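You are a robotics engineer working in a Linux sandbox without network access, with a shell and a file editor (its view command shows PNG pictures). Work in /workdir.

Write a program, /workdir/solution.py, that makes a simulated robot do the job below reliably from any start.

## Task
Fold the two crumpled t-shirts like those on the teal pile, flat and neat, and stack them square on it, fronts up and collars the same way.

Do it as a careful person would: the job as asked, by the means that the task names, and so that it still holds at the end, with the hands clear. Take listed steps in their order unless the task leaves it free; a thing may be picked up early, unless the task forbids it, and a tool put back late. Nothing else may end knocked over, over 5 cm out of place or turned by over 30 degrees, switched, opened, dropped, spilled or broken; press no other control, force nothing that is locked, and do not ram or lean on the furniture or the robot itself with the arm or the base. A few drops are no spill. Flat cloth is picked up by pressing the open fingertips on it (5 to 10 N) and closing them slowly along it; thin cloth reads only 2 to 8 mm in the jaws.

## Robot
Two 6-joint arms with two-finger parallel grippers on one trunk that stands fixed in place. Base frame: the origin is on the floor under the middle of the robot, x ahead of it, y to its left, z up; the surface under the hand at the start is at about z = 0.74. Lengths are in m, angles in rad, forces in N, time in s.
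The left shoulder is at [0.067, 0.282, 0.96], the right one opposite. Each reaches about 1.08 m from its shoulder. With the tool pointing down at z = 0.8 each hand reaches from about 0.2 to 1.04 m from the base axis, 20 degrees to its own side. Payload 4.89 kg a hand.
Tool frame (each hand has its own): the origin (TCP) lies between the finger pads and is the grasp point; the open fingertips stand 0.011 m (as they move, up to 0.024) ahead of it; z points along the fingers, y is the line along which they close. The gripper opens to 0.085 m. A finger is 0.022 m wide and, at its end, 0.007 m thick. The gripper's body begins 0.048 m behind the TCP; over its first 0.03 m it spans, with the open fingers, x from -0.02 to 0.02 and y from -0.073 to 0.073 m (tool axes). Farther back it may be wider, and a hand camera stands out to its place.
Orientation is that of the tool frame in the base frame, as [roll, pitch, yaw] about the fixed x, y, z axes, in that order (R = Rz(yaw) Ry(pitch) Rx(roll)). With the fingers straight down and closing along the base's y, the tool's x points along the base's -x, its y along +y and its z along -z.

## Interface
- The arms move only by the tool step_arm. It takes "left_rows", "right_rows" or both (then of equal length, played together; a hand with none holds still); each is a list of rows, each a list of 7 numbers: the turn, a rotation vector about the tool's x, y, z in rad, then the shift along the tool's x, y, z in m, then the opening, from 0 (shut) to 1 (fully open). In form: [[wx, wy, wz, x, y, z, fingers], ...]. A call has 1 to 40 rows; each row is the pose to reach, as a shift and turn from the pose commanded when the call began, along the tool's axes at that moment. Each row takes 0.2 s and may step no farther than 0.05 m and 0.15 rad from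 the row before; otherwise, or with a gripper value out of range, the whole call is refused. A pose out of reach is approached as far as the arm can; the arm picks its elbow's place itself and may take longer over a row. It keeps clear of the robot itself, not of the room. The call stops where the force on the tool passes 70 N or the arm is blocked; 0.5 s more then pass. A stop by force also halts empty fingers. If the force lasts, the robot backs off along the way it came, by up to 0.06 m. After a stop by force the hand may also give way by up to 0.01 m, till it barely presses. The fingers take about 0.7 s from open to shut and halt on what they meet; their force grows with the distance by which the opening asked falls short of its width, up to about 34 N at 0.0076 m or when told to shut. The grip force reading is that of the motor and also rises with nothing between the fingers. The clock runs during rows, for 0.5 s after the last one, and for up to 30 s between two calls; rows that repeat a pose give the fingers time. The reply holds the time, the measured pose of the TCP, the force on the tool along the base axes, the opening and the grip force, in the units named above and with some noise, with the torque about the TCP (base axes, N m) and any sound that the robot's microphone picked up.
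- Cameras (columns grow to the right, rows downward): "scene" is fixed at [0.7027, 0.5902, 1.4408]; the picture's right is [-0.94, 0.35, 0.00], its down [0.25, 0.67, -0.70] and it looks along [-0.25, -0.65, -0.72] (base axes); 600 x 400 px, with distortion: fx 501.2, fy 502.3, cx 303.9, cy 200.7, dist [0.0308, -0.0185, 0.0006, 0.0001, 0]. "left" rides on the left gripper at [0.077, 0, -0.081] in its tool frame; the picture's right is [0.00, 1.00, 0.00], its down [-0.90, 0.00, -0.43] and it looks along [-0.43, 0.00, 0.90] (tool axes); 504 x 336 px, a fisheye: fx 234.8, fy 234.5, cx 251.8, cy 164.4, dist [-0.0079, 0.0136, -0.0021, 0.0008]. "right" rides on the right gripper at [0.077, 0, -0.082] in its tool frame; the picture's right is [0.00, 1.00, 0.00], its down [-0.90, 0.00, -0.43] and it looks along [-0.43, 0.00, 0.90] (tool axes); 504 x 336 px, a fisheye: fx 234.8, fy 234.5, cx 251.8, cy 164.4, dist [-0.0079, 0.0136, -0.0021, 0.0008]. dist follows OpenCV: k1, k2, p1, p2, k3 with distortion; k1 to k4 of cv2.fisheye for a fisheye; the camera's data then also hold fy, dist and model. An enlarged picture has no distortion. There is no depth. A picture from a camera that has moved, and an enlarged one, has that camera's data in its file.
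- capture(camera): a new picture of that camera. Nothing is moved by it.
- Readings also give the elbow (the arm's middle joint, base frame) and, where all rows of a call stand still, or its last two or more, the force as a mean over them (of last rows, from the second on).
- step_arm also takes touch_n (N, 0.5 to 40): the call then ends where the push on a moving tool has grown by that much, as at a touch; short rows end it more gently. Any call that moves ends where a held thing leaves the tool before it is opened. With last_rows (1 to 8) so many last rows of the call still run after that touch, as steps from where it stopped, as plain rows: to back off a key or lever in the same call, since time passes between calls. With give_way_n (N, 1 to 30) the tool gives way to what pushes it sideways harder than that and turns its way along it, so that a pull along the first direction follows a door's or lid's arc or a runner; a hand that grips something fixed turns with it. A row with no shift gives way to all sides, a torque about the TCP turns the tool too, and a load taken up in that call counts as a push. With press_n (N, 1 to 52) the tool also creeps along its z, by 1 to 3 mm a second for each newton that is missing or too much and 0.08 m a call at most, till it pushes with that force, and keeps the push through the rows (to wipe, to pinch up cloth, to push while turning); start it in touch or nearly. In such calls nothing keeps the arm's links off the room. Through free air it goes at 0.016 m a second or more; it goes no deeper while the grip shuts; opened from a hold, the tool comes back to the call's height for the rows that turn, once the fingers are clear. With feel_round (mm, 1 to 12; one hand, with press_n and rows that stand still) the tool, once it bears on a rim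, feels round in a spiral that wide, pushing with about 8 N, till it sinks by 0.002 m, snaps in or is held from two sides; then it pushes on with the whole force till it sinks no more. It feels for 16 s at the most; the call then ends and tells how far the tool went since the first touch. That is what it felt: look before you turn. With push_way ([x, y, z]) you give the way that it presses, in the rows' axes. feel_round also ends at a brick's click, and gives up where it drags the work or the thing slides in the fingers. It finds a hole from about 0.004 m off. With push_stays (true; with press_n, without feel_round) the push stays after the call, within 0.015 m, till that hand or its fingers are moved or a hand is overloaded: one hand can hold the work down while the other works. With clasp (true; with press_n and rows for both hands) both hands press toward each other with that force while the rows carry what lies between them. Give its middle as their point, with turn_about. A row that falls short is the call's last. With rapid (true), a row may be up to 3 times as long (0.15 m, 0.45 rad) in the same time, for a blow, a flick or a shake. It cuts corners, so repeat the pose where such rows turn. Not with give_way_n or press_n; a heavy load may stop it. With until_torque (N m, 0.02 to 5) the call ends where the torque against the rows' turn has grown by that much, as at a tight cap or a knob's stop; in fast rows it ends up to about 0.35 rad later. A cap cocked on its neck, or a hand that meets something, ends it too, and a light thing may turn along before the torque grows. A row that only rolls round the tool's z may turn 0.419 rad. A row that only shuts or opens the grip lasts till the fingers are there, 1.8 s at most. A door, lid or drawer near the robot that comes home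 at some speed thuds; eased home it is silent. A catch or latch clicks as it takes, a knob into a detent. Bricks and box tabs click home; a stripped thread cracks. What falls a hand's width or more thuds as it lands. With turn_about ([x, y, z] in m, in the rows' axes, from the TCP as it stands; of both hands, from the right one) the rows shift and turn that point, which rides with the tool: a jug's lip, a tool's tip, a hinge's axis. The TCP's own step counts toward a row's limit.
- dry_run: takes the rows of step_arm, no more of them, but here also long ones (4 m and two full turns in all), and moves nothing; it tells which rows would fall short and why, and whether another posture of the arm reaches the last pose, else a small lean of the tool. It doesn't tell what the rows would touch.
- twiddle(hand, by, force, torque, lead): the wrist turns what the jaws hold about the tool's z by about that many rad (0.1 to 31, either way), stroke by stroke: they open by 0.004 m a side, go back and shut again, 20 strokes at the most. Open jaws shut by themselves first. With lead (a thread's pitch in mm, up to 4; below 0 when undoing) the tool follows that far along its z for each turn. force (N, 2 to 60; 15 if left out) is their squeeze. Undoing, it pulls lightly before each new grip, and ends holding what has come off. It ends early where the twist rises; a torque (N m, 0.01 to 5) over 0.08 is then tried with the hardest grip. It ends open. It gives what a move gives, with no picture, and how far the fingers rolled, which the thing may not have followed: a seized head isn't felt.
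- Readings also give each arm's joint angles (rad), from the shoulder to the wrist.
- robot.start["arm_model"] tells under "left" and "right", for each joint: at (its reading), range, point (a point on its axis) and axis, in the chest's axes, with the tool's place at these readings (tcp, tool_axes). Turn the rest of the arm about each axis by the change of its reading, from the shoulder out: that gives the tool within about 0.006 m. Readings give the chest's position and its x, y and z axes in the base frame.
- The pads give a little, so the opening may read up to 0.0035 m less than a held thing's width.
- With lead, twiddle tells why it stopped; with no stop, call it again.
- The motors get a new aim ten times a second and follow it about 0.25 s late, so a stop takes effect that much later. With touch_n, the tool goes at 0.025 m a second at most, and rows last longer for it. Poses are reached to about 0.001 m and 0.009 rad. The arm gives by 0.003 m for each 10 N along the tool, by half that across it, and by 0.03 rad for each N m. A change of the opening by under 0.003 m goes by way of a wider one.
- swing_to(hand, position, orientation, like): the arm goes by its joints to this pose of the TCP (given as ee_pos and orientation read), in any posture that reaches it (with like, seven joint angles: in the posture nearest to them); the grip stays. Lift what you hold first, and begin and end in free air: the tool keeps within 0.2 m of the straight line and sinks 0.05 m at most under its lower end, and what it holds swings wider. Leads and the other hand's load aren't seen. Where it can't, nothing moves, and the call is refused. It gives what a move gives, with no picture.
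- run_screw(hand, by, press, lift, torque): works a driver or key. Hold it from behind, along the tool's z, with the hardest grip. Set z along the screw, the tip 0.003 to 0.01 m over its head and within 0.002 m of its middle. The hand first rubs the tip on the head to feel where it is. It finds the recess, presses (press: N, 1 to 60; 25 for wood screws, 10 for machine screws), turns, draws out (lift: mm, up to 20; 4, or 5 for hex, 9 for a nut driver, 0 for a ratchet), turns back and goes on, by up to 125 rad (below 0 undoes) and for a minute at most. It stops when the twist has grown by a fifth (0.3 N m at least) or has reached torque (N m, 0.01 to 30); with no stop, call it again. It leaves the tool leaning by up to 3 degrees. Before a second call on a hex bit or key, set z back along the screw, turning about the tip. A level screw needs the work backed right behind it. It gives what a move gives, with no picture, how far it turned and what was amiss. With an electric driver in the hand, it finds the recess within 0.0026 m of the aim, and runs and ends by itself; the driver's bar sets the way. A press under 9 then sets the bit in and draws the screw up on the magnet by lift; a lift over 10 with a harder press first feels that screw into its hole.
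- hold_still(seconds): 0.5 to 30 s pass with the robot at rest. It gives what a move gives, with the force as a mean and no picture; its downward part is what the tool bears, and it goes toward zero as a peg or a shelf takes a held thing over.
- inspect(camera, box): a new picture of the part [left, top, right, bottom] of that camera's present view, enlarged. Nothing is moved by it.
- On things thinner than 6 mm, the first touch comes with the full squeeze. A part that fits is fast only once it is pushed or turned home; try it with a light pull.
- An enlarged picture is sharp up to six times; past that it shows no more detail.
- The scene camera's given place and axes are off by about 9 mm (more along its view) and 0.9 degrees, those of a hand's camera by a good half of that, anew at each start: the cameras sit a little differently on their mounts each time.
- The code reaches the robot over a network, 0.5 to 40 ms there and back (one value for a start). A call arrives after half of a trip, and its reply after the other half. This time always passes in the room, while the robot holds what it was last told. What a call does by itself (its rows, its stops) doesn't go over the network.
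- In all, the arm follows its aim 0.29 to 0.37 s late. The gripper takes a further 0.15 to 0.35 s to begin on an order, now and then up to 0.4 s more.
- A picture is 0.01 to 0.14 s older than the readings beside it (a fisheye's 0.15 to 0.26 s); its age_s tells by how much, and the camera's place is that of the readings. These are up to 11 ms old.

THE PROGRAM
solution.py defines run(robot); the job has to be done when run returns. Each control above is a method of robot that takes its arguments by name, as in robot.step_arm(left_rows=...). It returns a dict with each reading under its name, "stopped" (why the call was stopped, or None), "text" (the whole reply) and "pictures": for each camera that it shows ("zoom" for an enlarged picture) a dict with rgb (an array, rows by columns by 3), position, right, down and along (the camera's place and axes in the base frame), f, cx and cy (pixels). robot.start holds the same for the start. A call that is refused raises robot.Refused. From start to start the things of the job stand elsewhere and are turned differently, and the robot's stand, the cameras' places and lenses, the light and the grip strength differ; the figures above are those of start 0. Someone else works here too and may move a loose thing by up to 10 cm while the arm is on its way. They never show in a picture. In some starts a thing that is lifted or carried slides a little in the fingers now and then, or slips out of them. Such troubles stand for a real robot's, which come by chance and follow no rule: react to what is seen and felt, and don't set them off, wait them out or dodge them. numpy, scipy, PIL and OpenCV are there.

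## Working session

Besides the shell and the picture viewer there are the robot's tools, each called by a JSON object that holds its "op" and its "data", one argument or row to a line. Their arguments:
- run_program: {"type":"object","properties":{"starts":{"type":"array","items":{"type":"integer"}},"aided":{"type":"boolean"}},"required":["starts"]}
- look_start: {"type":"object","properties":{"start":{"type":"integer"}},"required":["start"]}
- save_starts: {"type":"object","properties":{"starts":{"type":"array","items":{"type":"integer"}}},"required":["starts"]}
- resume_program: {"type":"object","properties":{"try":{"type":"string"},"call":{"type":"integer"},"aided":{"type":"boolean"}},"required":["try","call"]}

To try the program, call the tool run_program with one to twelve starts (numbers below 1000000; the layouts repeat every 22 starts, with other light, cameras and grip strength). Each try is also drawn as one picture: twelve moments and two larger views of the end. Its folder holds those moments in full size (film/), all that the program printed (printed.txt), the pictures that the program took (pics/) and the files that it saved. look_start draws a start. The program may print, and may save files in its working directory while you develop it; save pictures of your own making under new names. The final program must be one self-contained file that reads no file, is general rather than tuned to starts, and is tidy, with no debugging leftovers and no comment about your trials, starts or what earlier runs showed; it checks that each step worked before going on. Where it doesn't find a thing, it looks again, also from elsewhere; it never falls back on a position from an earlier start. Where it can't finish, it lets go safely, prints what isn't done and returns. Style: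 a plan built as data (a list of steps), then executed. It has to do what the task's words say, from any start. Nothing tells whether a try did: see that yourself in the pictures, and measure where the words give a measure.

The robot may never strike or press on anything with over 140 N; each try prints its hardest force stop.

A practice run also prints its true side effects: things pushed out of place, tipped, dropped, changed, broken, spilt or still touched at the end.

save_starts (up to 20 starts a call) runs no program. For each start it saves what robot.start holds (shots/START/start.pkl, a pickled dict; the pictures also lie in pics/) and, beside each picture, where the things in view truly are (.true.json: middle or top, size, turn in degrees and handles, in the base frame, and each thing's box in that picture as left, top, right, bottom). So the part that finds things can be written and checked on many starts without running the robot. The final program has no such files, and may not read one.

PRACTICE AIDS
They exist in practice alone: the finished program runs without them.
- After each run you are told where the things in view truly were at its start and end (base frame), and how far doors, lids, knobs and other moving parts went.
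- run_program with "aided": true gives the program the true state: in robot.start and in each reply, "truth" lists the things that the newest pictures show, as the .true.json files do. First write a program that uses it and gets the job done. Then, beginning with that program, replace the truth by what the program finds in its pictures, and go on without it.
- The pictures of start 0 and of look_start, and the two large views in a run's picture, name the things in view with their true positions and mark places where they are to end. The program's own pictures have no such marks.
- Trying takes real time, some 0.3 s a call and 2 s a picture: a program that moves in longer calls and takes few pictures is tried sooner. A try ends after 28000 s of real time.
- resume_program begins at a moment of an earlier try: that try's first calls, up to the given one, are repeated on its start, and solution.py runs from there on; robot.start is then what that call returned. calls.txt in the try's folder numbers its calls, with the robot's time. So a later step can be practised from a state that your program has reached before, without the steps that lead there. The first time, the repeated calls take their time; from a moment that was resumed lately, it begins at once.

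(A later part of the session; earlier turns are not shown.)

```bash
cd /workdir; cat dev/p4_steps.py
```

```text
# ---------------------------------------------------------------- working a shirt open

class Shirt:
    """One of the two shirts: its frame once it lies flat, and the moves that have been tried to get it so."""

    def __init__(self):
        self.colour = self.frame = None
        self.moves = []
        self.drawn = None  # the way that the last move drew it
        self.stackings = 0

    def last(self, count=1):
        return self.moves[-count:]


def look_around(cell, first, second):
    """The shirt nearer to the pile comes first."""
    cell.survey()
    first.colour, second.colour = sorted(COLOURS, key=lambda colour: cell.places[colour][1])


def put_aside(cell, shirt):
    """Takes the heap to the table's left end."""
    spot = np.array([cell.table.near + 0.3, cell.table.left - 0.14])
    shape = cell.look(shirt.colour, level=0.03)
    heap = shape.centre if shape.outside(shape.centre) < -0.03 else shape.innermost()
    if heap[1] < spot[1] - 0.08:
        cell.arms.move(cell.alone("left", Aim(over(heap, 0.17), arm_plane("left", heap)[0], 0, 0, 0.042)),
                       {"step": SLOW, "left": Aim(over(heap, 0.025))}, {"left": Aim(width=0.0)})
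        if not cell.holding():
            cell.pinch({"left": corner_pinch(heap, X, 0, 0.005)})
        cell.carry(*[{"left": Aim(over(xy, height))} for xy, height in ((heap, 0.28), (spot, 0.28), (spot, 0.06))],
                   step=0.11)
        cell.let_go(["left"], 0.07)
        cell.places[shirt.colour] = spot


def flatten(cell, shirt):
    """Takes the best hold that the outline offers, again and again, till the shirt lies flat on its front."""
    if cell.home:
        slide_pile(cell, cell.home)
    while not cell.out_of_time():
        shape = cell.look(shirt.colour)
        drawn, shirt.drawn = shirt.drawn, None
        by_tips = drawn is not None and shirt.last() == ["ends"]
        hem = find_hem(shape, drawn if by_tips else None) if shape.area > 0.06 or by_tips else None
        collar = next(iter(find_collars(shape)), None) if shape.area > 0.06 else None
        frame = hem and fit_frame(shape, body_line(), hem_frame(hem))
        cell.note("see", shirt, shape, frame, collar)
        if frame and collar and lies_flat(cell, shape, frame, collar, shirt.moves.count("hem")):
            shirt.frame, shirt.moves = frame, []
            return
        holds = good_holds(shirt, shape, hem, frame, collar, drawn) if "line" in (["line"] + shirt.moves)[-8:] else []
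        name, lay = next(((name, lay) for name, lay in holds if cell.can_pinch(lay.pinches)), ("line", None))
        shirt.moves.append(name)
        cell.note("move", name)
        shirt.drawn = cell.spread(*lay) if lay else draw_out(cell, shirt, shape, drawn)
        cell.places[shirt.colour] = cell.middle
    raise Setback("the time is up")


def lies_flat(cell, shape, frame, collar, tries):
    """Whether the shirt is ready to be folded; many tries make it less strict."""
    slack = np.clip((tries - 1) / 4, 0, 1)
    askew, short = np.abs(frame.own(collar.origin))
    return (frame.misfit < 0.0075 and collar.misfit < 0.0035 + 0.002 * slack
            and askew < 0.015 + 0.008 * slack and short < 0.024
            and min(sleeve_cover(shape, frame, side) for side in (1, -1)) > 0.42 - 0.15 * slack
            and abs(wrap(heading(frame.up), 180)) < 15 and not front_up(shape, frame)
            and all(cell.can_pinch(side_pinches(shape, frame, side), 0) for side in (1, -1)))


Lay = namedtuple("Lay", "pinches most drop way span tilt")  # the arguments of Cell.spread


def good_holds(shirt, shape, hem, frame, collar, drawn):
    """The two-handed holds worth trying, the best first. A hold at the hem leaves the body flattest."""
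    if hem:
        tops = [frame.own(edge_along(shape, frame.world((u, -0.2)), frame.up))[1] for u in (-0.11, 0.11)]
        upright = min(tops) > -0.065 and frame.misfit < 0.009
        tucked = min(sleeve_cover(shape, frame, side) for side in (1, -1)) < 0.42 and not front_up(shape, frame)
        if upright and (shirt.last(2) == ["hem"] * 2 or shirt.last() == ["hem"] and tucked):
            yield from by_shoulders(shape, frame)
        if shirt.last(3) != ["hem"] * 3:
            showing = front_up(shape, frame, 0.135) if frame.misfit < 0.012 else front_up(shape)
            yield "hem", by_hem(shape, hem, showing)
    if collar and collar.misfit < (0.0045 if shape.area < 0.11 else 0.006) and shirt.last(2) != ["shoulders"] * 2:
        yield from by_shoulders(shape, collar)
    if drawn is None:
        return
    if shirt.last() == ["ends"]:
        yield from by_apex(shape, drawn)
    elif shirt.last() != ["line"]:
        yield from by_low_corners(shape, drawn)
    elif shirt.moves.count("line") >= 2 and dist(*shape.ends()) > 0.41:
        yield "ends", Lay(by_side([corner_pinch(*shape.tip(k * Y)) for k in (1, -1)]), 0.54, 0.36, -X, (-0.22, 0.19), 0)


def lay_way(pinches, body, face_up):
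    """The way to draw so that the shirt lands on its front; body leads from the held edge into the cloth."""
    body_near = perp(unit(pinches["left"].xy - pinches["right"].xy)) @ body > 0
    return -X if body_near == face_up else X


def by_shoulders(shape, frame):
    """A hold at the two shoulders, if both of them are there."""
    outs = [min(0.15, abs(frame.own(edge_along(shape, frame.world((0, -0.105)), k * frame.across))[0]) - 0.025)
            for k in (1, -1)]
    if min(outs) > 0.1:
        pinches = by_side([edge_pinch(edge_along(shape, frame.world((k * out, -0.105)), frame.up), -frame.up, 0.028)
                           for k, out in zip((1, -1), outs)])
        below = np.mean([frame.own(p.xy)[1] for p in pinches.values()])
        way = lay_way(pinches, -frame.up, front_up(shape, frame))
        yield "shoulders", Lay(pinches, sum(outs) + 0.05, LENGTH + 0.03 + below, way, (-0.22, LENGTH / 2 + below), 30)


def by_hem(shape, hem, face_up):
    """A hold at the hem, as near to its corners as there is cloth for the inner fingers."""
    points = [next((p for p in run[8:20] if shape.outside(p + 0.028 * hem.inward) < -0.006), run[20])
              for run in (hem.run, hem.run[::-1])]
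    pinches = by_side([edge_pinch(point, hem.inward) for point in points])
    return Lay(pinches, 2 * HALF_WIDTH, LENGTH, lay_way(pinches, hem.inward, face_up), (-0.2, 0.2), 30)


def by_corners(shape, tips):
    """A hold at two corners of the outline: those of the hem or, if they are far apart, the two sleeves."""
    pinches = by_side([corner_pinch(*tip) for tip in tips])
    way = lay_way(pinches, shape.centre - tips[0][0], front_up(shape))
    return "corners", Lay(pinches, 0.48, 0.36 if dist(tips[0][0], tips[1][0]) > 0.36 else LENGTH, way, (-0.2, 0.19), 0)


def by_apex(shape, drawn):
    """A shirt held by its ends lands as a triangle. Its apex is a sleeve, or the hem's corner if a side is straight."""
    apex = shape.tip(-drawn)
    ends = sorted((shape.tip(unit(k * Y + 0.3 * drawn)) for k in (1, -1)), key=lambda end: dist(end[0], apex[0]))
    short = polyline([apex[0], ends[0][0]])
    if dist(short[0], short[-1]) > 0.21 and np.abs(shape.outside(short)).max() < 0.018:
        yield by_corners(shape, (apex, ends[0]))
    if dist(ends[1][0], apex[0]) > 0.25:
        yield by_corners(shape, (apex, ends[1]))


def by_low_corners(shape, drawn):
    """A hold at the two corners that hung lowest."""
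    tips = [shape.tip(unit(k * 0.6 * Y - drawn)) for k in (1, -1)]
    if shape.area > 0.075 and dist(tips[0][0], tips[1][0]) > 0.22:
        yield by_corners(shape, tips)


def draw_out(cell, shirt, shape, drawn):
    """Takes the shirt by the point that hung lowest, or by one far out, and lays it down as a line."""
    if (beyond_folded(cell.pile, shape.points) < 0).mean() > 0.15:
        return cell.lay_line(take_from_pile(cell, shape))
    offsets = shape.outline - shape.centre
    if drawn is not None and shirt.moves.count("line") % 4 and shirt.last(2) == ["line"] * 2:
        worth = -offsets @ drawn
    else:
        worth = np.abs(offsets[:, 0]) if shape.area > 0.045 else np.linalg.norm(offsets, axis=1)
    for point in shape.outline[np.argsort(-worth)][::3]:
        pinches = {handiest(point): corner_pinch(point, shape.inward(point))}
        if cell.can_pinch(pinches):
            return cell.lay_line(*cell.pinch(pinches))
    raise Setback("no edge of the shirt can be reached")


def take_from_pile(cell, shape):
    """Feels for the top of the shirt, well within its outline, and pinches it there; gives the hand."""
    shape = cell.look(shape.colour, 0.42, cell.top())
    xy = shape.innermost()
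    hand = handiest(xy)
    cell.arms.move(cell.alone(hand, Aim(over(xy, cell.top() + 0.09), 0, 0, 0, 0.042)), step=BRISK)
    cell.arms.move({hand: Aim(over(xy, 0))}, step=SLOW, touch_n=2)
    cell.pinch({hand: corner_pinch(xy, X, 0, cell.arms.place(hand)[2] - TABLE_Z)})
    return hand


# ---------------------------------------------------------------- folding

def expect_body(cell, shirt, folded):
    """The outline of the shirt, which has to lie flat with these sides folded in."""
    shape = cell.look(shirt.colour)
    halves = [HALF_FOLDED if side in folded else HALF_WIDTH for side in (1, -1)]
    shirt.frame = fit_frame(shape, np.vstack([polyline(both_sides(NECK)), body_line(*halves)]), shirt.frame)
    across = shirt.frame.own(shape.outline)[:, 0]
    cell.note("body", shape, shirt.frame)
    if shirt.frame.misfit > 0.008 or any((side * across).max() > HALF_FOLDED + 0.022 for side in folded):
        raise Undone("the sides are not straight")
    return shape


def side_pinches(shape, frame, side):
    """At the sleeve and at the side, next to the hem. The hand of that side takes the farther place."""
    out = side * frame.across
    own = "left" if out[1] > 0 else "right"
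    beside = np.abs(frame.own(shape.outline)[:, 1] + 0.122) < 0.016
    cuff = shape.outline[np.argmax(np.where(beside, shape.outline @ out, -np.inf))]
    hem = frame.own(edge_along(shape, frame.world((side * 0.125, -0.3)), -frame.up))[1]
    edge = frame.world((frame.own(edge_along(shape, frame.world((0, -0.385)), out))[0], hem + 0.022))
    pinches = [edge_pinch(cuff - 0.006 * frame.up, -out, 0.03), edge_pinch(edge, -out, 0.024)]
    return dict(zip((OTHER[own], own), sorted(pinches, key=lambda pinch: pinch.xy[0])))


def fold_side(cell, shirt, side, folded):
    shape, frame = expect_body(cell, shirt, folded), shirt.frame
    cell.fold(side_pinches(shape, frame, side), frame.world((side * (HALF_FOLDED - 0.002), 0)), -side * frame.across,
              dict.fromkeys(HANDS, 0), 0.018, 0.8)


def fold_in_half(cell, shirt):
    """Lays the hem on the collar."""
    shape, frame = expect_body(cell, shirt, (1, -1)), shirt.frame
    hem = [edge_along(shape, frame.world((u, -0.2)), -frame.up) for u in (0.066, -0.066)]
    cell.fold(by_side([edge_pinch(point, frame.up, 0.028, height=0.003) for point in hem]),
              frame.world((0, -FIRST_FOLD)), frame.up, SIDE_BY_SIDE, 0.026, 0.7)
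    cell.places[shirt.colour] = frame.world((0, -FIRST_FOLD / 2))


def expect_package(cell, shirt):
    """The outline of the shirt, which has to lie folded."""
    shape = cell.look(shirt.colour, 0.42, 0.014)
    start = Frame(shape.centre + 0.46 * FIRST_FOLD * shirt.frame.up, shirt.frame.up)
    shirt.frame = fit_frame(shape, body_line(HALF_FOLDED, HALF_FOLDED, 0.04, FIRST_FOLD), start)
    cell.note("package", shape, shirt.frame)
    width, length = np.ptp(shirt.frame.own(shape.outline), axis=0)
    if shirt.frame.misfit > 0.007 or width > 2 * HALF_FOLDED + 0.04 or not 0.19 < length < 0.27:
        raise Undone("the folded shirt is not square")
    return shape


def turn_fold_away(cell, shirt):
    """Spins the folded shirt under the open fingertips till its fold points the way of the pile's collars."""
    arms = cell.arms
    shape = expect_package(cell, shirt)
    degrees = wrap(heading(-cell.pile.up) - heading(shirt.frame.up))
    if abs(degrees) < 25:
        return
    hand, spot = handiest(shape.centre), cell.middle - 0.03 * X
    yaw = arm_plane(hand, shape.centre)[0] - degrees / 2
    arms.move(cell.alone(hand, Aim(over(shape.centre, 0.11), yaw, 0, 0, 0.07)),
              {"step": SLOW, hand: Aim(over(shape.centre, 0.022))})
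    arms.move({hand: Aim(over(shape.centre, 0.004))}, step=SLOW, touch_n=2.5)
    level = arms.place(hand)[2] - TABLE_Z
    arms.move({"rows": 3, hand: Aim()}, {hand: Aim(over(spot, level), yaw + 1.05 * degrees)}, step=SLOW, hold=1,
              press_n=4)
    arms.move({"step": SLOW, hand: Aim(over(spot, 0.04))}, {hand: Aim(over(spot, 0.12))})
    shirt.frame, cell.places[shirt.colour] = Frame(spot, -cell.pile.up), spot


# ---------------------------------------------------------------- stacking

HOLD_WIDTH = 0.132  # between the hands at the fold
LANDING = 0.043  # they begin to lay the shirt down that far beyond the pile's collar
REACHING_ROLL = 30  # with their wrists drawn back by so many degrees


def lies_neat(shape, frame, slack):
    """Whether the shirt lies in that frame like those of the pile, with its print showing."""
    chest = np.rint(to_map(frame.world(grid((-0.07, 0.07), (-0.2, -0.07), PIXEL)))).astype(int)
    return pale_mask(shape)[chest[:, 1], chest[:, 0]].mean() > 0.22 / slack and frame.misfit < 0.01 * slack \
        and beyond_folded(frame, shape.outline).max() < 0.025 * slack


def find_pile(cell):
    """Sets the pile's frame by the shirt on top of it."""
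    shape = cell.look(cell.top_colour(), 0.42, cell.top() - 0.006)
    if cell.stacked:
        frame = fit_folded(shape, [heading(cell.pile.up)])
        if not lies_neat(shape, frame, 1.8):
            cell.stacked.pop()
            raise Undone(f"the {shape.colour} shirt on the pile has been disturbed")
        origin, below = frame.world(cell.stacked[-1][1])
        cell.pile = Frame(origin, origin - below)
    else:
        cell.pile = fit_pile(shape)
    cell.note("pile", cell.pile.origin.round(3), round(heading(cell.pile.up), 1), round(cell.pile.misfit, 4))


def slide_pile(cell, goal):
    """Pushes the pile sideways to that frame, with the open fingertips at the foot of its side."""
    arms, shift = cell.arms, cell.pile.own(goal.origin)[0]

    def beside(frame, gap, height=-0.003):
        xy = frame.world((-np.sign(shift) * (HALF_FOLDED + gap), -PILE_MIDDLE))
        return Aim(over(xy, height), heading(frame.up) + 90, 20 * np.sign(shift), 0, JAWS)

    if abs(shift) < 0.012:
        return
    arms.move(cell.alone("right", beside(cell.pile, 0.05, 0.16)), {"step": SLOW, "right": beside(cell.pile, 0.05)})
    arms.move({"right": beside(cell.pile, 0.01)}, {"right": beside(goal, 0.01)}, step=SLOW, touch_n=20)
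    cell.note("slid")
    cell.pile = Frame(goal.origin + arms.place("right")[:2] - beside(goal, 0.01).p[:2], goal.up)
    cell.places[cell.top_colour()] = cell.pile.world((0, -PILE_MIDDLE))
    arms.move({"right": beside(cell.pile, 0.05, 0.002)}, step=SLOW)
    arms.move({"right": beside(cell.pile, 0.05, 0.16)})


def left_pitch(cell):
    """The pitch with which the left hand reaches over the pile, or None if it does not."""
    far = over(cell.pile.world((HOLD_WIDTH / 2, LANDING)), cell.top() + FOLDED_LENGTH)
    yaw = SIDE_BY_SIDE["left"] + heading(cell.pile.up)
    pitch = level_pitch("left", far, yaw, REACHING_ROLL)
    return pitch if lean_needed("left", far, pointing_down(yaw, pitch, REACHING_ROLL)) < 10 else None


def bring_pile(cell, shirt):
    """Where the left hand does not reach over the pile, slides that up to the shirt for the time being."""
    find_pile(cell)
    if left_pitch(cell) is None:
        cell.home = cell.home or cell.pile
        shift = cell.pile.own(cell.places[shirt.colour])[0] - 0.27
        slide_pile(cell, Frame(cell.pile.world((shift, 0)), cell.pile.up))
        find_pile(cell)
    if left_pitch(cell) is None:
        raise Setback("the left hand does not reach over the pile")


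def return_pile(cell):
    if cell.home:
        slide_pile(cell, cell.home)
        find_pile(cell)
        if abs(cell.home.own(cell.pile.origin)[0]) > 0.02:
            raise Setback("the pile is not back in its place")
        cell.home = None


def stack(cell, shirt):
    """Lifts the shirt by its fold and lays it on the pile, collar first, so that it turns front up.

    The hands keep the pitch that they pinch with, for a twist of the fold lets the sides fall open."""
    shape, frame = expect_package(cell, shirt), shirt.frame
    pile, top, drop, away = cell.pile, cell.top(), FOLDED_LENGTH, -0.025 * cell.pile.up
    yaws = {h: SIDE_BY_SIDE[h] + heading(pile.up) for h in HANDS}

    def above(up, height, **angles):
        return abreast(HANDS, pile.world((0, LANDING + up)), pile.across, HOLD_WIDTH, top + height, **angles)

    def route(tilt, pitch):
        """With the fingertips trailing by tilt in the end, and both wrists leant to the left by that pitch."""
        first, last = ({h: SIDE[h] * degrees for h in HANDS} for degrees in (REACHING_ROLL, tilt))
        pitches = {"left": max(pitch, left_pitch(cell)), "right": -pitch}
        return [{"step": 0.06, **above(0, drop + 0.05, yaw=yaws, pitch=pitches, roll=first)},
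                {"rows": 4, "left": Aim()}, above(0, drop + 0.005), above(0.035 - drop, 0.045, roll=last),
                above(-0.01 - drop, 0.028, roll=last)]

    legs = cell.roomy([route(20, 0), route(0, 0), route(-10, 20), route(-20, 28)], 0.036, away)
    fold = [edge_along(shape, frame.world((k * HOLD_WIDTH / 2, -0.12)), -frame.up) for k in (1, -1)]
    held = cell.pinch(by_side([edge_pinch(point, frame.up, 0.028, 0.012, 0.005) for point in fold]), SIDE_BY_SIDE,
                      {h: legs[0][h].angles[1] for h in HANDS})
    arc = [(0.9 * drop * (1 - np.cos(t)), 0.01 + drop * np.sin(t)) for t in np.radians([15, 30, 45, 60, 75])]
    cell.carry(*[abreast(HANDS, sum(held.values()) / 2 + up * frame.up, -frame.across, HOLD_WIDTH, height)
                 for up, height in arc + [(0.85 * drop, top + drop + 0.07)]], step=SLOW)
    cell.carry(*legs[:2], step=SLOW)
    cell.places[shirt.colour] = pile.world((0, -PILE_MIDDLE))
    cell.carry(*legs[2:], step=0.03)
    cell.let_go(HANDS, 0.036, away)


def check_stack(cell, shirt):
    """The shirt has to lie folded, front up and square on the pile, and to cover what is under it."""
    pile, slack = cell.pile, 1 + 0.25 * min(shirt.stackings, 2)
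    shape = cell.look(shirt.colour, 0.42, cell.top() + THICKNESS - 0.006)
    frame = fit_folded(shape, [heading(pile.up)])
    shift = dist(shape.centre, pile.world((0, -PILE_MIDDLE)))
    angle = wrap(heading(frame.up) - heading(pile.up))
    overhang = beyond_folded(pile, shape.outline).max()
    under = find_shape(shape.view, cell.top_colour(), cell.table, cell.top())
    print(f"the {shirt.colour} shirt lies {1000 * shift:.0f} mm and {angle:.0f} degrees off the pile, "
          f"and juts out by {1000 * overhang:.0f} mm")
    cell.note("stack", shape, frame)
    shirt.stackings += 1
    if max(shift / 0.022, abs(angle) / 10, overhang / 0.03) > slack or not lies_neat(shape, frame, slack) \
            or (under and under.area > 0.01):
        raise Undone("it does not lie neat and square on the pile")
    cell.stacked.append((shirt.colour, frame.own(pile.world([(0, 0), (0, -FOLDED_LENGTH)]))))


def clear_up(cell):
    """Leaves the pile in its place, and the hands open and clear."""
    cell.empty_hands()
    if cell.home:
        slide_pile(cell, cell.home)
    cell.arms.move({h: cell.resting(h) for h in HANDS})


# ---------------------------------------------------------------- the plan

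Step = namedtuple("Step", "name action arguments stage")  # stage: how many shirts were stacked before this one


def make_plan():
    first, second = Shirt(), Shirt()
    plan = [Step("find the pile and the shirts", look_around, (first, second), None),
            Step("put the second shirt aside", put_aside, (second,), 0)]
    for stage, (which, shirt) in enumerate((("first", first), ("second", second))):
        plan += [Step(f"lay the {which} shirt flat", flatten, (shirt,), stage),
                 Step(f"fold one side of the {which} shirt", fold_side, (shirt, 1, ()), stage),
                 Step(f"fold the other side of the {which} shirt", fold_side, (shirt, -1, (1,)), stage),
                 Step(f"fold the {which} shirt in half", fold_in_half, (shirt,), stage),
                 Step(f"turn the {which} shirt to suit the pile", turn_fold_away, (shirt,), stage),
                 Step("have the pile within reach", bring_pile, (shirt,), stage),
                 Step(f"lay the {which} shirt on the pile", stack, (shirt,), stage),
                 Step(f"check the {which} shirt on the pile", check_stack, (shirt,), stage),
                 Step("have the pile in its place", return_pile, (), stage)]
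    return plan


def execute(cell, plan):
    """Works through the plan, and gives the steps that are not done.

    A step is tried again after a setback; after three, or if the shirt has come undone, that shirt is begun anew."""
    index = failures = 0
    while index < len(plan) and failures < 20:
        step = plan[index]
        print(f"{cell.arms.reading['time']:.0f} s: {step.name}")
        try:
            step.action(cell, *step.arguments)
            index, failures = index + 1, 0
        except (Setback, cell.robot.Refused) as why:
            print(f"setback: {why}")
            failures += 1
            cell.empty_hands()
            if isinstance(why, Undone) or failures >= 3:
                index = next((i for i in range(index) if plan[i].stage == len(cell.stacked)), index)
            if cell.out_of_time():
                break
    return plan[index:]


def run(robot):
    cell = Cell(robot)
    left_over = execute(cell, make_plan())
    clear_up(cell)
    print("not done: " + "; ".join(step.name for step in left_over) if left_over else "done")
```

```bash
cd /workdir; cat dev/p2_eyes.py dev/p2b_shirt.py
```

```text
# ---------------------------------------------------------------- pictures

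MAP_X, MAP_Y, MAP_SIZE, PIXEL = 1.3, 1.1, (600, 1050), 0.002  # the top view: its far left corner, rows and columns


def to_world(pixels):
    pixels = np.asarray(pixels, float)
    return np.stack([MAP_X - pixels[..., 1] * PIXEL, MAP_Y - pixels[..., 0] * PIXEL], -1)


def to_map(xy):
    xy = np.asarray(xy, float)
    return np.stack([(MAP_Y - xy[..., 1]) / PIXEL, (MAP_X - xy[..., 0]) / PIXEL], -1)


def blur(image, sigma):
    return cv2.GaussianBlur(image.astype(np.float32), (0, 0), sigma)


def morph(mask, operation, size):
    kernel = cv2.getStructuringElement(cv2.MORPH_ELLIPSE, (size, size))
    return cv2.morphologyEx(mask.astype(np.uint8), operation, kernel) > 0


class View:
    """A hand camera's picture; mount is the shift and turn by which the camera sits off its given place."""

    def __init__(self, hand, picture, mount=np.zeros(6)):
        self.hand, self.picture, self.rgb = hand, picture, np.ascontiguousarray(picture["rgb"])
        given = Rotation.from_matrix(np.array([picture[k] for k in ("right", "down", "along")]).T).as_matrix()
        self.origin = np.asarray(picture["position"], float) + given @ mount[:3]
        self.axes = given @ Rotation.from_rotvec(mount[3:]).as_matrix()
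        self._grids = {}

    def project(self, points):
        q = (points - self.origin) @ self.axes
        r = np.hypot(q[..., 0], q[..., 1]) + 1e-12
        angle = np.arctan2(r, q[..., 2])
        scale = angle * np.polyval([*self.picture["dist"][::-1], 1], angle * angle) / r
        return (self.picture["cx"] + self.picture["f"] * q[..., 0] * scale,
                self.picture["cy"] + self.picture["fy"] * q[..., 1] * scale)

    def from_above(self, image, height=0.0):
        """The image laid on the level plane that high over the table."""
        if height not in self._grids:
            xy = to_world(np.stack(np.meshgrid(np.arange(MAP_SIZE[1]), np.arange(MAP_SIZE[0])), -1))
            u, v = self.project(np.dstack([xy, np.full(MAP_SIZE, TABLE_Z + height)]))
            self._grids[height] = u.astype(np.float32), v.astype(np.float32)
        return cv2.remap(image, *self._grids[height], cv2.INTER_LINEAR)

    def clear(self, height=0.0):
        """The part of the top view that neither the lens's rim nor the open fingers hide."""
        v, u = np.mgrid[:self.rgb.shape[0], :self.rgb.shape[1]]
        u, v = np.abs(u - self.picture["cx"]) / self.picture["f"], (v - self.picture["cy"]) / self.picture["f"]
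        free = (np.hypot(u, v) < 1.04) & (v < 0.56) & ~((v > 0.13) & (u > 0.29) & (u < 0.5 + 1.2 * v))
        return self.from_above(free.astype(np.float32), height) > 0.99

    def balanced(self):
        """The picture with the table's colour as white."""
        rgb = self.rgb.astype(np.float32) + 2
        top = rgb.max(2)
        pale = (top >= np.percentile(top, 55)) & (rgb.min(2) > 0.5 * top)
        return rgb / np.median(rgb[pale], 0)

    def cloth(self, colour, height=0.004):
        """The top view's mask of cloth of that colour, without its print."""
        r, g, b = cv2.split(self.from_above(self.balanced(), height) + 0.01)
        if colour == "orange":
            mask = (r > 1.33 * g) & (r > 1.75 * b)
        elif colour == "green":
            mask = (g > 1.12 * r) & (g > 1.38 * b)
        else:
            mask = (g > 1.4 * r) & (b > 1.35 * r)
        return morph(mask & (np.maximum(r, g) > 0.08), cv2.MORPH_OPEN, 3)


def find_mounts(views):
    """How each hand's camera sits: the mounts with which the rays to the same spots of cloth meet best."""
    height = 0.035
    origins, axes = np.array([v.origin for v in views]), np.array([v.axes for v in views])
    owner = np.array([HANDS.index(v.hand) for v in views])
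    mounts = np.zeros((2, 6))
    for loss in ("soft_l1", "cauchy"):
        placed = [View(v.hand, v.picture, mounts[k]) for v, k in zip(views, owner)]
        textures = [_texture(v, height) for v in placed]
        pairs, rays = [], []
        for i, j in zip(*np.tril_indices(len(views), -1)):
            if dist(origins[i], origins[j]) < 0.45:
                spots = _track(textures[i], textures[j])
                pairs += [(i, j)] * len(spots[0])
                rays.append(np.stack([(np.c_[to_world(s), np.full(len(s), TABLE_Z + height)] - placed[k].origin)
                                      @ placed[k].axes for s, k in zip(spots, (i, j))], 1))
        if len(pairs) < 40:
            break
        pairs, rays = np.array(pairs), np.concatenate(rays)

        def gaps(flat):
            m = flat.reshape(2, 6)
            turned = axes @ Rotation.from_rotvec(m[owner, 3:]).as_matrix()
            shifted = origins + np.einsum("nij,nj->ni", axes, m[owner, :3])
            lines = np.einsum("nkij,nkj->nki", turned[pairs], rays)
            normal = np.cross(lines[:, 0], lines[:, 1])
            gap = ((shifted[pairs[:, 0]] - shifted[pairs[:, 1]]) * normal).sum(1) / np.linalg.norm(normal, axis=1)
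            return np.r_[gap / 0.001, (m / np.repeat([0.005, 0.008], 3)).ravel()]

        mounts = least_squares(gaps, mounts.ravel(), loss=loss, x_scale=0.005).x.reshape(2, 6)
    return dict(zip(HANDS, mounts))


def _texture(view, height):
    rgb = view.from_above(view.balanced(), height) + 0.04
    coloured = morph(rgb.max(2) > 1.7 * rgb.min(2), cv2.MORPH_OPEN, 5)
    coloured = morph(morph(coloured, cv2.MORPH_CLOSE, 31), cv2.MORPH_DILATE, 7)
    grey = np.log(rgb.mean(2))
    return (np.clip(128 + 200 * (grey - blur(grey, 8)), 0, 255).astype(np.uint8),
            coloured & morph(view.clear(height), cv2.MORPH_ERODE, 15))


def _track(first, second):
    spots = cv2.goodFeaturesToTrack(first[0], 150, 0.02, 6, mask=(first[1] & second[1]).astype(np.uint8), blockSize=7)
    if spots is None:
        return np.zeros((0, 2)), np.zeros((0, 2))
    there, found, error = cv2.calcOpticalFlowPyrLK(first[0], second[0], spots, None, winSize=(17, 17))
    back, refound, _ = cv2.calcOpticalFlowPyrLK(second[0], first[0], there, None, winSize=(17, 17))
    good = ((found & refound) > 0)[:, 0] & (np.linalg.norm(back - spots, axis=2)[:, 0] < 0.4) & (error[:, 0] < 22)
    return spots[good, 0], there[good, 0]


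class Shape:
    """The outline of a piece of cloth on the table."""

    def __init__(self, view, colour, contour, height):
        self.view, self.colour, self.height = view, colour, height
        self.mask = cv2.drawContours(np.zeros(MAP_SIZE, np.uint8), [contour], -1, 1, -1) > 0
        self.outline = to_world(contour[:, 0])
        self.points = to_world(np.argwhere(self.mask)[:, ::-1])
        self.centre = self.points.mean(0)
        self.area = len(self.points) * PIXEL ** 2
        self.whole = bool(view.clear(height)[morph(self.mask, cv2.MORPH_DILATE, 5)].all())
        outer, inner = (cv2.distanceTransform(m.astype(np.uint8), cv2.DIST_L2, 0) for m in (~self.mask, self.mask))
        self._distance = blur(np.where(self.mask, 0.5 - inner, outer - 0.5), 0.8) * PIXEL

    def outside(self, xy):
        """How far these points lie outside the outline; below zero within it."""
        pixels = to_map(xy)
        return map_coordinates(self._distance, [pixels[..., 1].ravel(), pixels[..., 0].ravel()], float, 1,
                               mode="nearest").reshape(pixels.shape[:-1])

    def covers(self, xy):
        return self.outside(xy) < 0

    def innermost(self):
        return self.points[self.outside(self.points).argmin()]

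    def tip(self, way):
        """The outermost point in that direction, and the way from it into the cloth."""
        out = self.outline @ way
        point = self.outline[out > out.max() - 0.003].mean(0)
        return point, self.inward(point)

    def inward(self, point, radius=0.045):
        return unit(self.points[np.linalg.norm(self.points - point, axis=1) < radius].mean(0) - point)

    def ends(self):
        """The two points farthest apart."""
        hull = self.outline[cv2.convexHull(self.outline.astype(np.float32), returnPoints=False)[:, 0]]
        apart = np.linalg.norm(hull[:, None] - hull, axis=2)
        i, j = np.unravel_index(apart.argmax(), apart.shape)
        return hull[i], hull[j]


def find_shape(view, colour, table=None, height=0.004):
    """The largest piece of cloth of that colour (on the table, once that is known), or None."""
    mask = view.cloth(colour, height)
    if table is not None:
        xy = to_world(np.stack(np.meshgrid(np.arange(MAP_SIZE[1]), np.arange(MAP_SIZE[0])), -1))
        mask &= table.holds(xy, -0.06)
    contours = cv2.findContours(morph(mask, cv2.MORPH_CLOSE, 5).astype(np.uint8), cv2.RETR_EXTERNAL,
                                cv2.CHAIN_APPROX_NONE)[0]
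    largest = max(contours, key=cv2.contourArea, default=None)
    if largest is None or cv2.contourArea(largest) * PIXEL ** 2 < 0.006:
        return None
    return Shape(view, colour, largest, height)


class Table:
    """The table's near, far and left edge, found as long straight lines round the things that lie on it."""

    def __init__(self, views, things):
        greys = np.array([np.where(morph(v.clear(), cv2.MORPH_ERODE, 9),
                                   np.log(blur(v.from_above(v.balanced()).mean(2), 1.2) + 0.03), np.nan)
                          for v in views])
        low, high = np.min(things, 0), np.max(things, 0)
        self.near = self._edge(greys, 0, low[0] - 0.42, low[0] - 0.06, low[1] + 0.15, high[1] + 0.3, True)
        self.far = self._edge(greys, 0, max(high[0] + 0.06, self.near + 0.5), self.near + 0.95,
                              low[1], high[1] + 0.3, False)
        self.left = self._edge(greys, 1, high[1] + 0.2, min(high[1] + 0.9, MAP_Y - 0.02),
                               self.near + 0.03, self.near + 0.4, False)

    @staticmethod
    def _edge(greys, axis, start, end, side0, side1, last):
        greys = greys if axis == 0 else greys.transpose(0, 2, 1)
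        along, across = (MAP_X, MAP_Y) if axis == 0 else (MAP_Y, MAP_X)
        band = greys[:, :, int((across - side1) / PIXEL):int((across - side0) / PIXEL)]
        steps = np.ma.masked_invalid(band[:, 4:] - band[:, :-4]).transpose(1, 0, 2).reshape(band.shape[1] - 4, -1)
        strength = np.abs(np.ma.median(steps, axis=1).filled(0)) * (steps.count(1) > 60)
        places = along - (np.arange(len(strength)) + 2) * PIXEL
        strength[(places < start) | (places > end)] = 0
        strong = np.flatnonzero(strength >= min(0.5 * strength.max(), 0.15))
        first = strong[0] if last else strong[-1]
        window = np.arange(max(first - 5, 0), min(first + 6, len(strength)))
        return float(places[window[strength[window].argmax()]])

    def holds(self, xy, margin=0.0):
        xy = np.asarray(xy)
        return (xy[..., 0] > self.near + margin) & (xy[..., 0] < self.far - margin) & (xy[..., 1] < self.left - margin)


# ---------------------------------------------------------------- the shirt

# Half of a flat shirt's outline: across from the middle, and up from the line between the collar's tips.
NECK = np.array([(0.0, -0.012), (0.03, -0.009), (0.049, 0.0), (0.056, -0.007)])
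SHOULDER, CUFF_TOP, CUFF_LOW = np.array([0.135, -0.047]), np.array([0.235, -0.128]), np.array([0.175, -0.192])
ARMPIT, HALF_WIDTH, LENGTH = np.array([0.152, -0.182]), 0.151, 0.424
HALF_FOLDED, FOLDED_LENGTH, PILE_HEIGHT, THICKNESS = 0.09, 0.222, 0.042, 0.024  # those of the shirts on the pile
PILE_MIDDLE = 0.118  # below its collar
FIRST_FOLD = 0.206  # below the collar; the pinch that lifts the folded shirt draws its fold on to FOLDED_LENGTH


def both_sides(points):
    points = np.asarray(points, float)
    return np.vstack([points[::-1] * (-1, 1), points])


def grid(across, up, spacing=0.01):
    return np.stack(np.meshgrid(np.arange(*across, spacing), np.arange(*up, spacing)), -1).reshape(-1, 2)


class Frame:
    """A shirt's own axes on the table: the origin between the collar's tips, up from the hem to the collar."""

    def __init__(self, origin, up, misfit=0.0):
        self.origin, self.up, self.misfit = np.asarray(origin, float), unit(up), misfit
        self.across = perp(self.up)

    def world(self, own):
        return self.origin + np.asarray(own, float) @ np.array([self.across, self.up])

    def own(self, xy):
        return (np.asarray(xy) - self.origin) @ np.array([self.across, self.up]).T


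def fit_frame(shape, line, frame, softness=0.003):
    """Shifts and turns the frame till the line, given in it, lies on the outline."""
    def gaps(pose):
        return shape.outside(Frame(pose[:2], direction(pose[2])).world(line))

    best = least_squares(gaps, [*frame.origin, heading(frame.up)], loss="soft_l1", f_scale=softness,
                         x_scale=[0.01, 0.01, 3], max_nfev=30)
    return Frame(best.x[:2], direction(best.x[2]), float(np.sqrt(np.mean(best.fun ** 2))))


def find_collars(shape):
    """Frames in which the outline runs like a neck between two shoulders, the best first."""
    ring = polyline(np.vstack([shape.outline, shape.outline[:1]]), 0.004)
    chord = np.roll(ring, -14, 0) - np.roll(ring, 14, 0)
    middles = (np.roll(ring, -14, 0) + np.roll(ring, 14, 0)) / 2
    chest = grid((-0.09, 0.091), (-0.17, -0.04), 0.02)
    found = []
    for droop in (-0.008, 0.005, 0.02):
        line = polyline(both_sides([*NECK, SHOULDER - (0.005, droop)]), 0.005)
        rough = []
        for middle, along in zip(middles, chord):
            for frame in (Frame(middle, way * perp(along)) for way in (1, -1)):
                if shape.covers(frame.world([(0, -0.08), (0, 0.03)])).tolist() == [True, False]:
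                    frame.misfit = shape.outside(frame.world(line)).std()
                    rough.append(frame)
        for frame in _apart(rough)[:3]:
            frame = fit_frame(shape, line, frame)
            notch = shape.outside(frame.world(both_sides(NECK[:3])))
            frame.misfit += 0.02 * (1 - shape.covers(frame.world(chest)).mean()) + 0.5 * np.abs(notch).mean()
            found.append(frame)
    return _apart(found)


def _apart(frames):
    kept = []
    for frame in sorted(frames, key=lambda f: f.misfit):
        if all(dist(frame.origin, other.origin) > 0.03 for other in kept):
            kept.append(frame)
    return kept


def pale_mask(shape):
    """What is pale in the top view, and not of the shirt's colour."""
    view = shape.view
    return ~view.cloth(shape.colour, shape.height) & (view.from_above(view.balanced(), shape.height).min(2) > 0.35)


def print_spots(shape):
    """The points of the print that show."""
    return to_world(np.argwhere(morph(shape.mask, cv2.MORPH_ERODE, 5) & pale_mask(shape))[:, ::-1])


def front_up(shape, frame=None, top=0.07):
    """Whether the print shows on the chest, from top down; without a frame, whether it shows at all."""
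    spots = print_spots(shape)
    if frame:
        across, up = frame.own(spots).T
        spots = spots[(np.abs(across) < 0.08) & (-0.25 < up) & (up < -top)]
    return len(spots) * PIXEL ** 2 > 0.00016


def edge_along(shape, start, way, most=0.3):
    """Where a walk from start, inside the cloth, leaves it."""
    steps = start + np.arange(0, most, 0.001)[:, None] * way
    return steps[np.argmax(np.r_[shape.outside(steps)[:-1] > 0, True])]


Edge = namedtuple("Edge", "run inward")  # a stretch of the outline, and the way from it into the cloth


def straight_edges(shape, shortest, longest):
    """The straight stretches of the outline that lie between two outer corners."""
    ring = polyline(np.vstack([shape.outline, shape.outline[:1]]), 0.003)[:-1]
    bulge = shape.covers(ring[:, None] + 0.02 * direction(np.arange(0, 360, 10)).T).mean(1)
    bulge = (np.roll(bulge, 1) + 2 * bulge + np.roll(bulge, -1)) / 4
    corners = [i for i in range(len(ring)) if bulge[i] < 0.37 and bulge[i] <= np.roll(bulge, 6 - i)[:13].min()]
    edges = []
    for i in corners:
        for j in corners:
            run = np.roll(ring, -i, 0)[:(j - i) % len(ring) + 1]
            if shortest < dist(ring[i], ring[j]) < longest and len(run) * 0.003 < 1.25 * dist(ring[i], ring[j]):
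                inward = perp(unit(run[-12] - run[11]))
                inward *= 1 if shape.covers(run[len(run) // 2] + 0.01 * inward) else -1
                if np.ptp(run[11:-11] @ inward) < 0.014:
                    edges.append(Edge(run, inward))
    return edges


def stitching(shape, run, inward):
    """How much darker than the cloth beside it a line just inside that edge is."""
    depths = np.arange(0.004, 0.0241, 0.001)
    edge = run[10:-10]
    edge = cv2.blur(edge, (1, 7), borderType=cv2.BORDER_REFLECT)[3:-3]
    points = edge[:, None] + depths[:, None] * inward
    u, v = shape.view.project(np.dstack([points, np.full(points.shape[:2], TABLE_Z + shape.height)]))
    grey = np.log(map_coordinates(shape.view.rgb[..., :2].mean(2) + 3.0, [v, u], order=3, mode="nearest"))
    dip = np.median(np.minimum(grey[:, :-10], grey[:, 10:]) - grey[:, 5:-5], 0)
    return float(dip.max())


def find_hem(shape, crease=None):
    """The edge that is as long as a hem, or None; an edge that faces the way crease is known to be a fold."""
    edges = [e for e in straight_edges(shape, 0.255, 0.33) if crease is None or e.inward @ crease > -0.9]
    return max(edges, key=lambda edge: stitching(shape, *edge), default=None)


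def hem_frame(hem):
    return Frame((hem.run[0] + hem.run[-1]) / 2 + LENGTH * hem.inward, hem.inward)


def body_line(left=HALF_WIDTH, right=HALF_WIDTH, top=0.22, length=LENGTH):
    """The lower edge, and the sides up to top; they are that far from the middle."""
    sides = [polyline([(u, -top), (u, 0.02 - length)]) for u in (left, -right)]
    return np.vstack([*sides, polyline([(left - 0.02, -length), (0.02 - right, -length)])])


def folded_line():
    """The outline of a shirt on the pile."""
    top = polyline(both_sides([*NECK, (HALF_FOLDED, -0.035)]))
    return np.vstack([top, body_line(HALF_FOLDED, HALF_FOLDED, 0.035, FOLDED_LENGTH)])


def fit_folded(shape, ups):
    """The frame of a folded shirt whose collar points about one of these ways (degrees)."""
    starts = [Frame(shape.centre + PILE_MIDDLE * direction(up), direction(up)) for up in ups]
    return min((fit_frame(shape, folded_line(), start) for start in starts), key=lambda frame: frame.misfit)


def fit_pile(shape):
    """The frame of the pile's top shirt, whose print lies away from the collar."""
    spots = print_spots(shape)
    return fit_folded(shape, [heading(shape.centre - spots.mean(0))] if len(spots) > 300 else range(0, 360, 45))


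def beyond_folded(frame, xy):
    """How far these points lie outside the box of the folded shirt in that frame."""
    return (np.abs(frame.own(xy) + (0, FOLDED_LENGTH / 2)) - (HALF_FOLDED, FOLDED_LENGTH / 2)).max(-1)


def sleeve_cover(shape, frame, side):
    """How much of that sleeve's place is covered."""
    corners = np.array([SHOULDER, CUFF_TOP, CUFF_LOW, ARMPIT], np.float32)
    around = grid((0.15, 0.24), (-0.2, -0.04), 0.005)
    inside = [p for p in around if cv2.pointPolygonTest(corners, p.tolist(), False) > 0]
    return float(shape.covers(frame.world(np.array(inside) * (side, 1))).mean())
```

```bash
cd /workdir; cat dev/dbg.py dev/lg.py dev/sheet.py dev/force.py; ls runs | tail -14; ls runs/025_start32 | head -20
```

```text
import time, pickle, sys
T0 = time.time()
class Spy:
    def __init__(self, robot):
        self.__dict__.update(_r=robot, start=robot.start, Refused=robot.Refused, truth={}, calls=0)
    def __getattr__(self, k):
        f = getattr(self._r, k)
        def g(**kw):
            r = f(**kw); self.calls += 1
            if r.get("stopped") and "changed by" not in r["stopped"]: print(f"[c{self.calls} {r['time']:.0f}s/0] STOP", r["stopped"][:200], r["left_ee_pos"], r["right_ee_pos"], file=LOG)
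            if k == "dry_run" and "every" not in r["text"]: print(f"[c{self.calls} 0s/0] dry", r["text"][:200], file=LOG)
            if r.get("truth"): self.truth = {t["name"].split()[0]: t for t in r["truth"]}
            return r
        return g
CLOSE = ()
LOG = open("log.txt", "w")
_print = print
def print(*a, **k):
    _print(*a, file=LOG, flush=True)
    if "file" not in k and not a[0][0].isdigit(): _print(*a)
def dbg_note(self, what, *details):
    a = self.arms; head = f"[c{self.robot.calls} {a.reading['time']:.0f}s/{time.time()-T0:.0f}] {what}"
    if what == "move": self.tag = details[0]
    if what == "see":
        shirt, s, hem, collar = details
        print(head, "collar", collar and round(collar.misfit, 4), "hem", hem and (round(hem.misfit, 4), [round(sleeve_cover(s, hem, k), 2) for k in (1, -1)], round(heading(hem.up)), collar and hem.own(collar.origin).round(3).tolist(), bool(front_up(s, hem))), file=LOG)
    elif what in ("body", "package", "stack"):
        s, f = details; self.tag = ""
        e = lambda p, w: f.own(edge_along(s, f.world(p), w[0] * f.across + w[1] * f.up)).round(3).tolist()
        print(head, f.origin.round(3), round(heading(f.up), 1), round(f.misfit, 4), "low", [e((u, -0.15), (0, -1))[1] for u in (-0.07, 0, 0.07)],
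              "sides", [[e((0, v), (k, 0))[0] for v in ((-0.05, -0.125, -0.2, -0.3, -0.4) if what == "body" else (-0.05, -0.12, -0.19))] for k in (1, -1)],
              "top", [e((u, -0.1), (0, 1))[1] for u in (-0.08, -0.049, 0, 0.049, 0.08)], file=LOG)
        if what == "stack": dbg_note(self, "scene", "stack")
    elif what == "look":
        s = details[0]; dbg_note.n = getattr(dbg_note, "n", 0) + 1
        im = s.view.from_above(s.view.rgb, s.height).copy()
        pickle.dump({k: v for k, v in vars(self).items() if k in ("mounts", "middle", "places")} | {"table": vars(self.table), "angles": a.angles, "pile": [self.pile.origin, self.pile.up]}, open(f"c{dbg_note.n:02d}.pkl", "wb"))
        pickle.dump((s.view.hand, s.view.picture, self.mounts[s.view.hand], s.colour, self.robot.truth.get(s.colour), vars(self.table)), open(f"v{dbg_note.n:02d}.pkl", "wb"))
        im[np.rint(to_map(s.outline)[:, 1]).astype(int), np.rint(to_map(s.outline)[:, 0]).astype(int)] = (255, 0, 255)
        t = self.robot.truth.get(s.colour); txt = ""
        if t and "neck" in t:
            for lab, q in zip(["h0", "h1", "s0", "s1", "n"], t["own_corners"] + [t["neck"]]):
                u = tuple(int(v) for v in to_map(q[:2])); cv2.circle(im, u, 2, (0, 0, 255), -1); cv2.putText(im, lab, (u[0] + 4, u[1]), 0, 0.5, (0, 0, 160), 1)
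            txt = f"open {t['lies_open']} top {t['top_z']}"
        u = np.clip(to_map(s.centre).astype(int), 160, (MAP_SIZE[1] - 160, MAP_SIZE[0] - 160))
        im = im[u[1] - 150:u[1] + 150, u[0] - 160:u[0] + 160].copy()
        cv2.putText(im, f"c{self.robot.calls} {getattr(self, 'tag', '')} {txt}", (2, 295), 0, 0.55, (200, 0, 0), 1)
        cv2.imwrite(f"o{dbg_note.n:02d}.png", im[:, :, ::-1])
        print(head, f"o{dbg_note.n:02d}", s.colour, s.centre.round(3), f"area {s.area:.4f} len {dist(*s.ends()):.3f}", s.whole, txt, t and t.get("own_corners"), t and t.get("neck"), file=LOG)
    else:
        r = a.reading
        if what == "scene":
            dbg_note.k = getattr(dbg_note, "k", 0) + 1
            im = self.robot.capture(camera="scene")["pictures"]["scene"]["rgb"].copy()
            cv2.putText(im, f"c{self.robot.calls} {details}", (2, 390), 0, 0.6, (255, 0, 0), 2)
            cv2.imwrite(f"k{dbg_note.k:02d}.png", im[:, :, ::-1])
        print(head, *details, (r["stopped"] or "")[:70], *[f"|{h[0]} {np.round(a.place(h)-(0,0,TABLE_Z),3).tolist()} F{r[h+'_contact_force']} o{r[h+'_opening']}" for h in HANDS], file=LOG)
Cell.note = dbg_note
_run = run
def run(robot): _run(Spy(robot))
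TIME_LIMIT = 430
import sys,re
# lg.py run first last : compact log
for l in open(f'/workdir/runs/{sys.argv[1]}/log.txt'):
    m=re.match(r'\[c(\d+) ',l)
    if not m: continue
    n=int(m.group(1))
    if len(sys.argv)>2 and not int(sys.argv[2])<=n<=int(sys.argv[3]): continue
    if len(sys.argv)>4 and not re.search(sys.argv[4],l): continue
    l=re.sub(r'np\.float64|array|stopped in|the force on the tool changed by as much','',l.rstrip())
    l=re.sub(r'\|[lr] \[[^\]]*, 0\.(3[56]\d?)\] F\[[^\]]*\] o\S+','',l)
    if re.search(r'\] (look|draw) ',l): l=l.split(' [[')[0]
    if re.search(r'\] (collars|measure|shoulders|width|pile|variant|survey|see|why)',l): l=l.split(' |')[0]
    print(re.sub(r' +',' ',l).replace(', ',',').replace('0.','.')[:300])
import sys,glob
from PIL import Image, ImageDraw
# usage: sheet.py run_prefix [scale] [first] [last]
pre=sys.argv[1]; sc=float(sys.argv[2]) if len(sys.argv)>2 else 0.75
a=int(sys.argv[3]) if len(sys.argv)>3 else 0; b=int(sys.argv[4]) if len(sys.argv)>4 else 999
w,h=int(320*sc),int(300*sc); per=2000//w
rows=[]
for d in sorted(glob.glob(f'runs/{pre}*')):
    fs=sorted(glob.glob(d+'/o[0-9]*.png'))[a:b]
    for i in range(0,len(fs),per): rows.append((d,fs[i:i+per]))
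W=Image.new('RGB',(w*max(len(r[1]) for r in rows),h*len(rows))); D=ImageDraw.Draw(W)
for j,(d,fs) in enumerate(rows):
    for i,f in enumerate(fs):
        W.paste(Image.open(f).resize((w,h),Image.LANCZOS),(i*w,j*h)); t=d.split('_')[-1].replace('start','s')+' '+f.split('/')[-1][:-4]
        D.rectangle([i*w,j*h,i*w+6*len(t)+4,j*h+11],fill=0); D.text((i*w+2,j*h),t,fill=(255,255,0))
W.save('m.png'); print(W.size)
_check = check_stack
def check_stack(cell, shirt):
    _check(cell, shirt)
    if cell.home and len(cell.stacked) == 2 and shirt.stackings == 1:
        cell.stacked.pop(); raise Undone("forced")
TIME_LIMIT = 540
022_start27
023_start36
024_start10
024_start13
024_start14
024_start18
024_start3
024_start5
025_start22
025_start24
025_start31
025_start32
025_start47
025_start62
c01.pkl
c02.pkl
c03.pkl
c04.pkl
c05.pkl
c06.pkl
c07.pkl
c08.pkl
c09.pkl
c10.pkl
c11.pkl
c12.pkl
c13.pkl
c14.pkl
c15.pkl
c16.pkl
c17.pkl
c18.pkl
c19.pkl
c20.pkl
```

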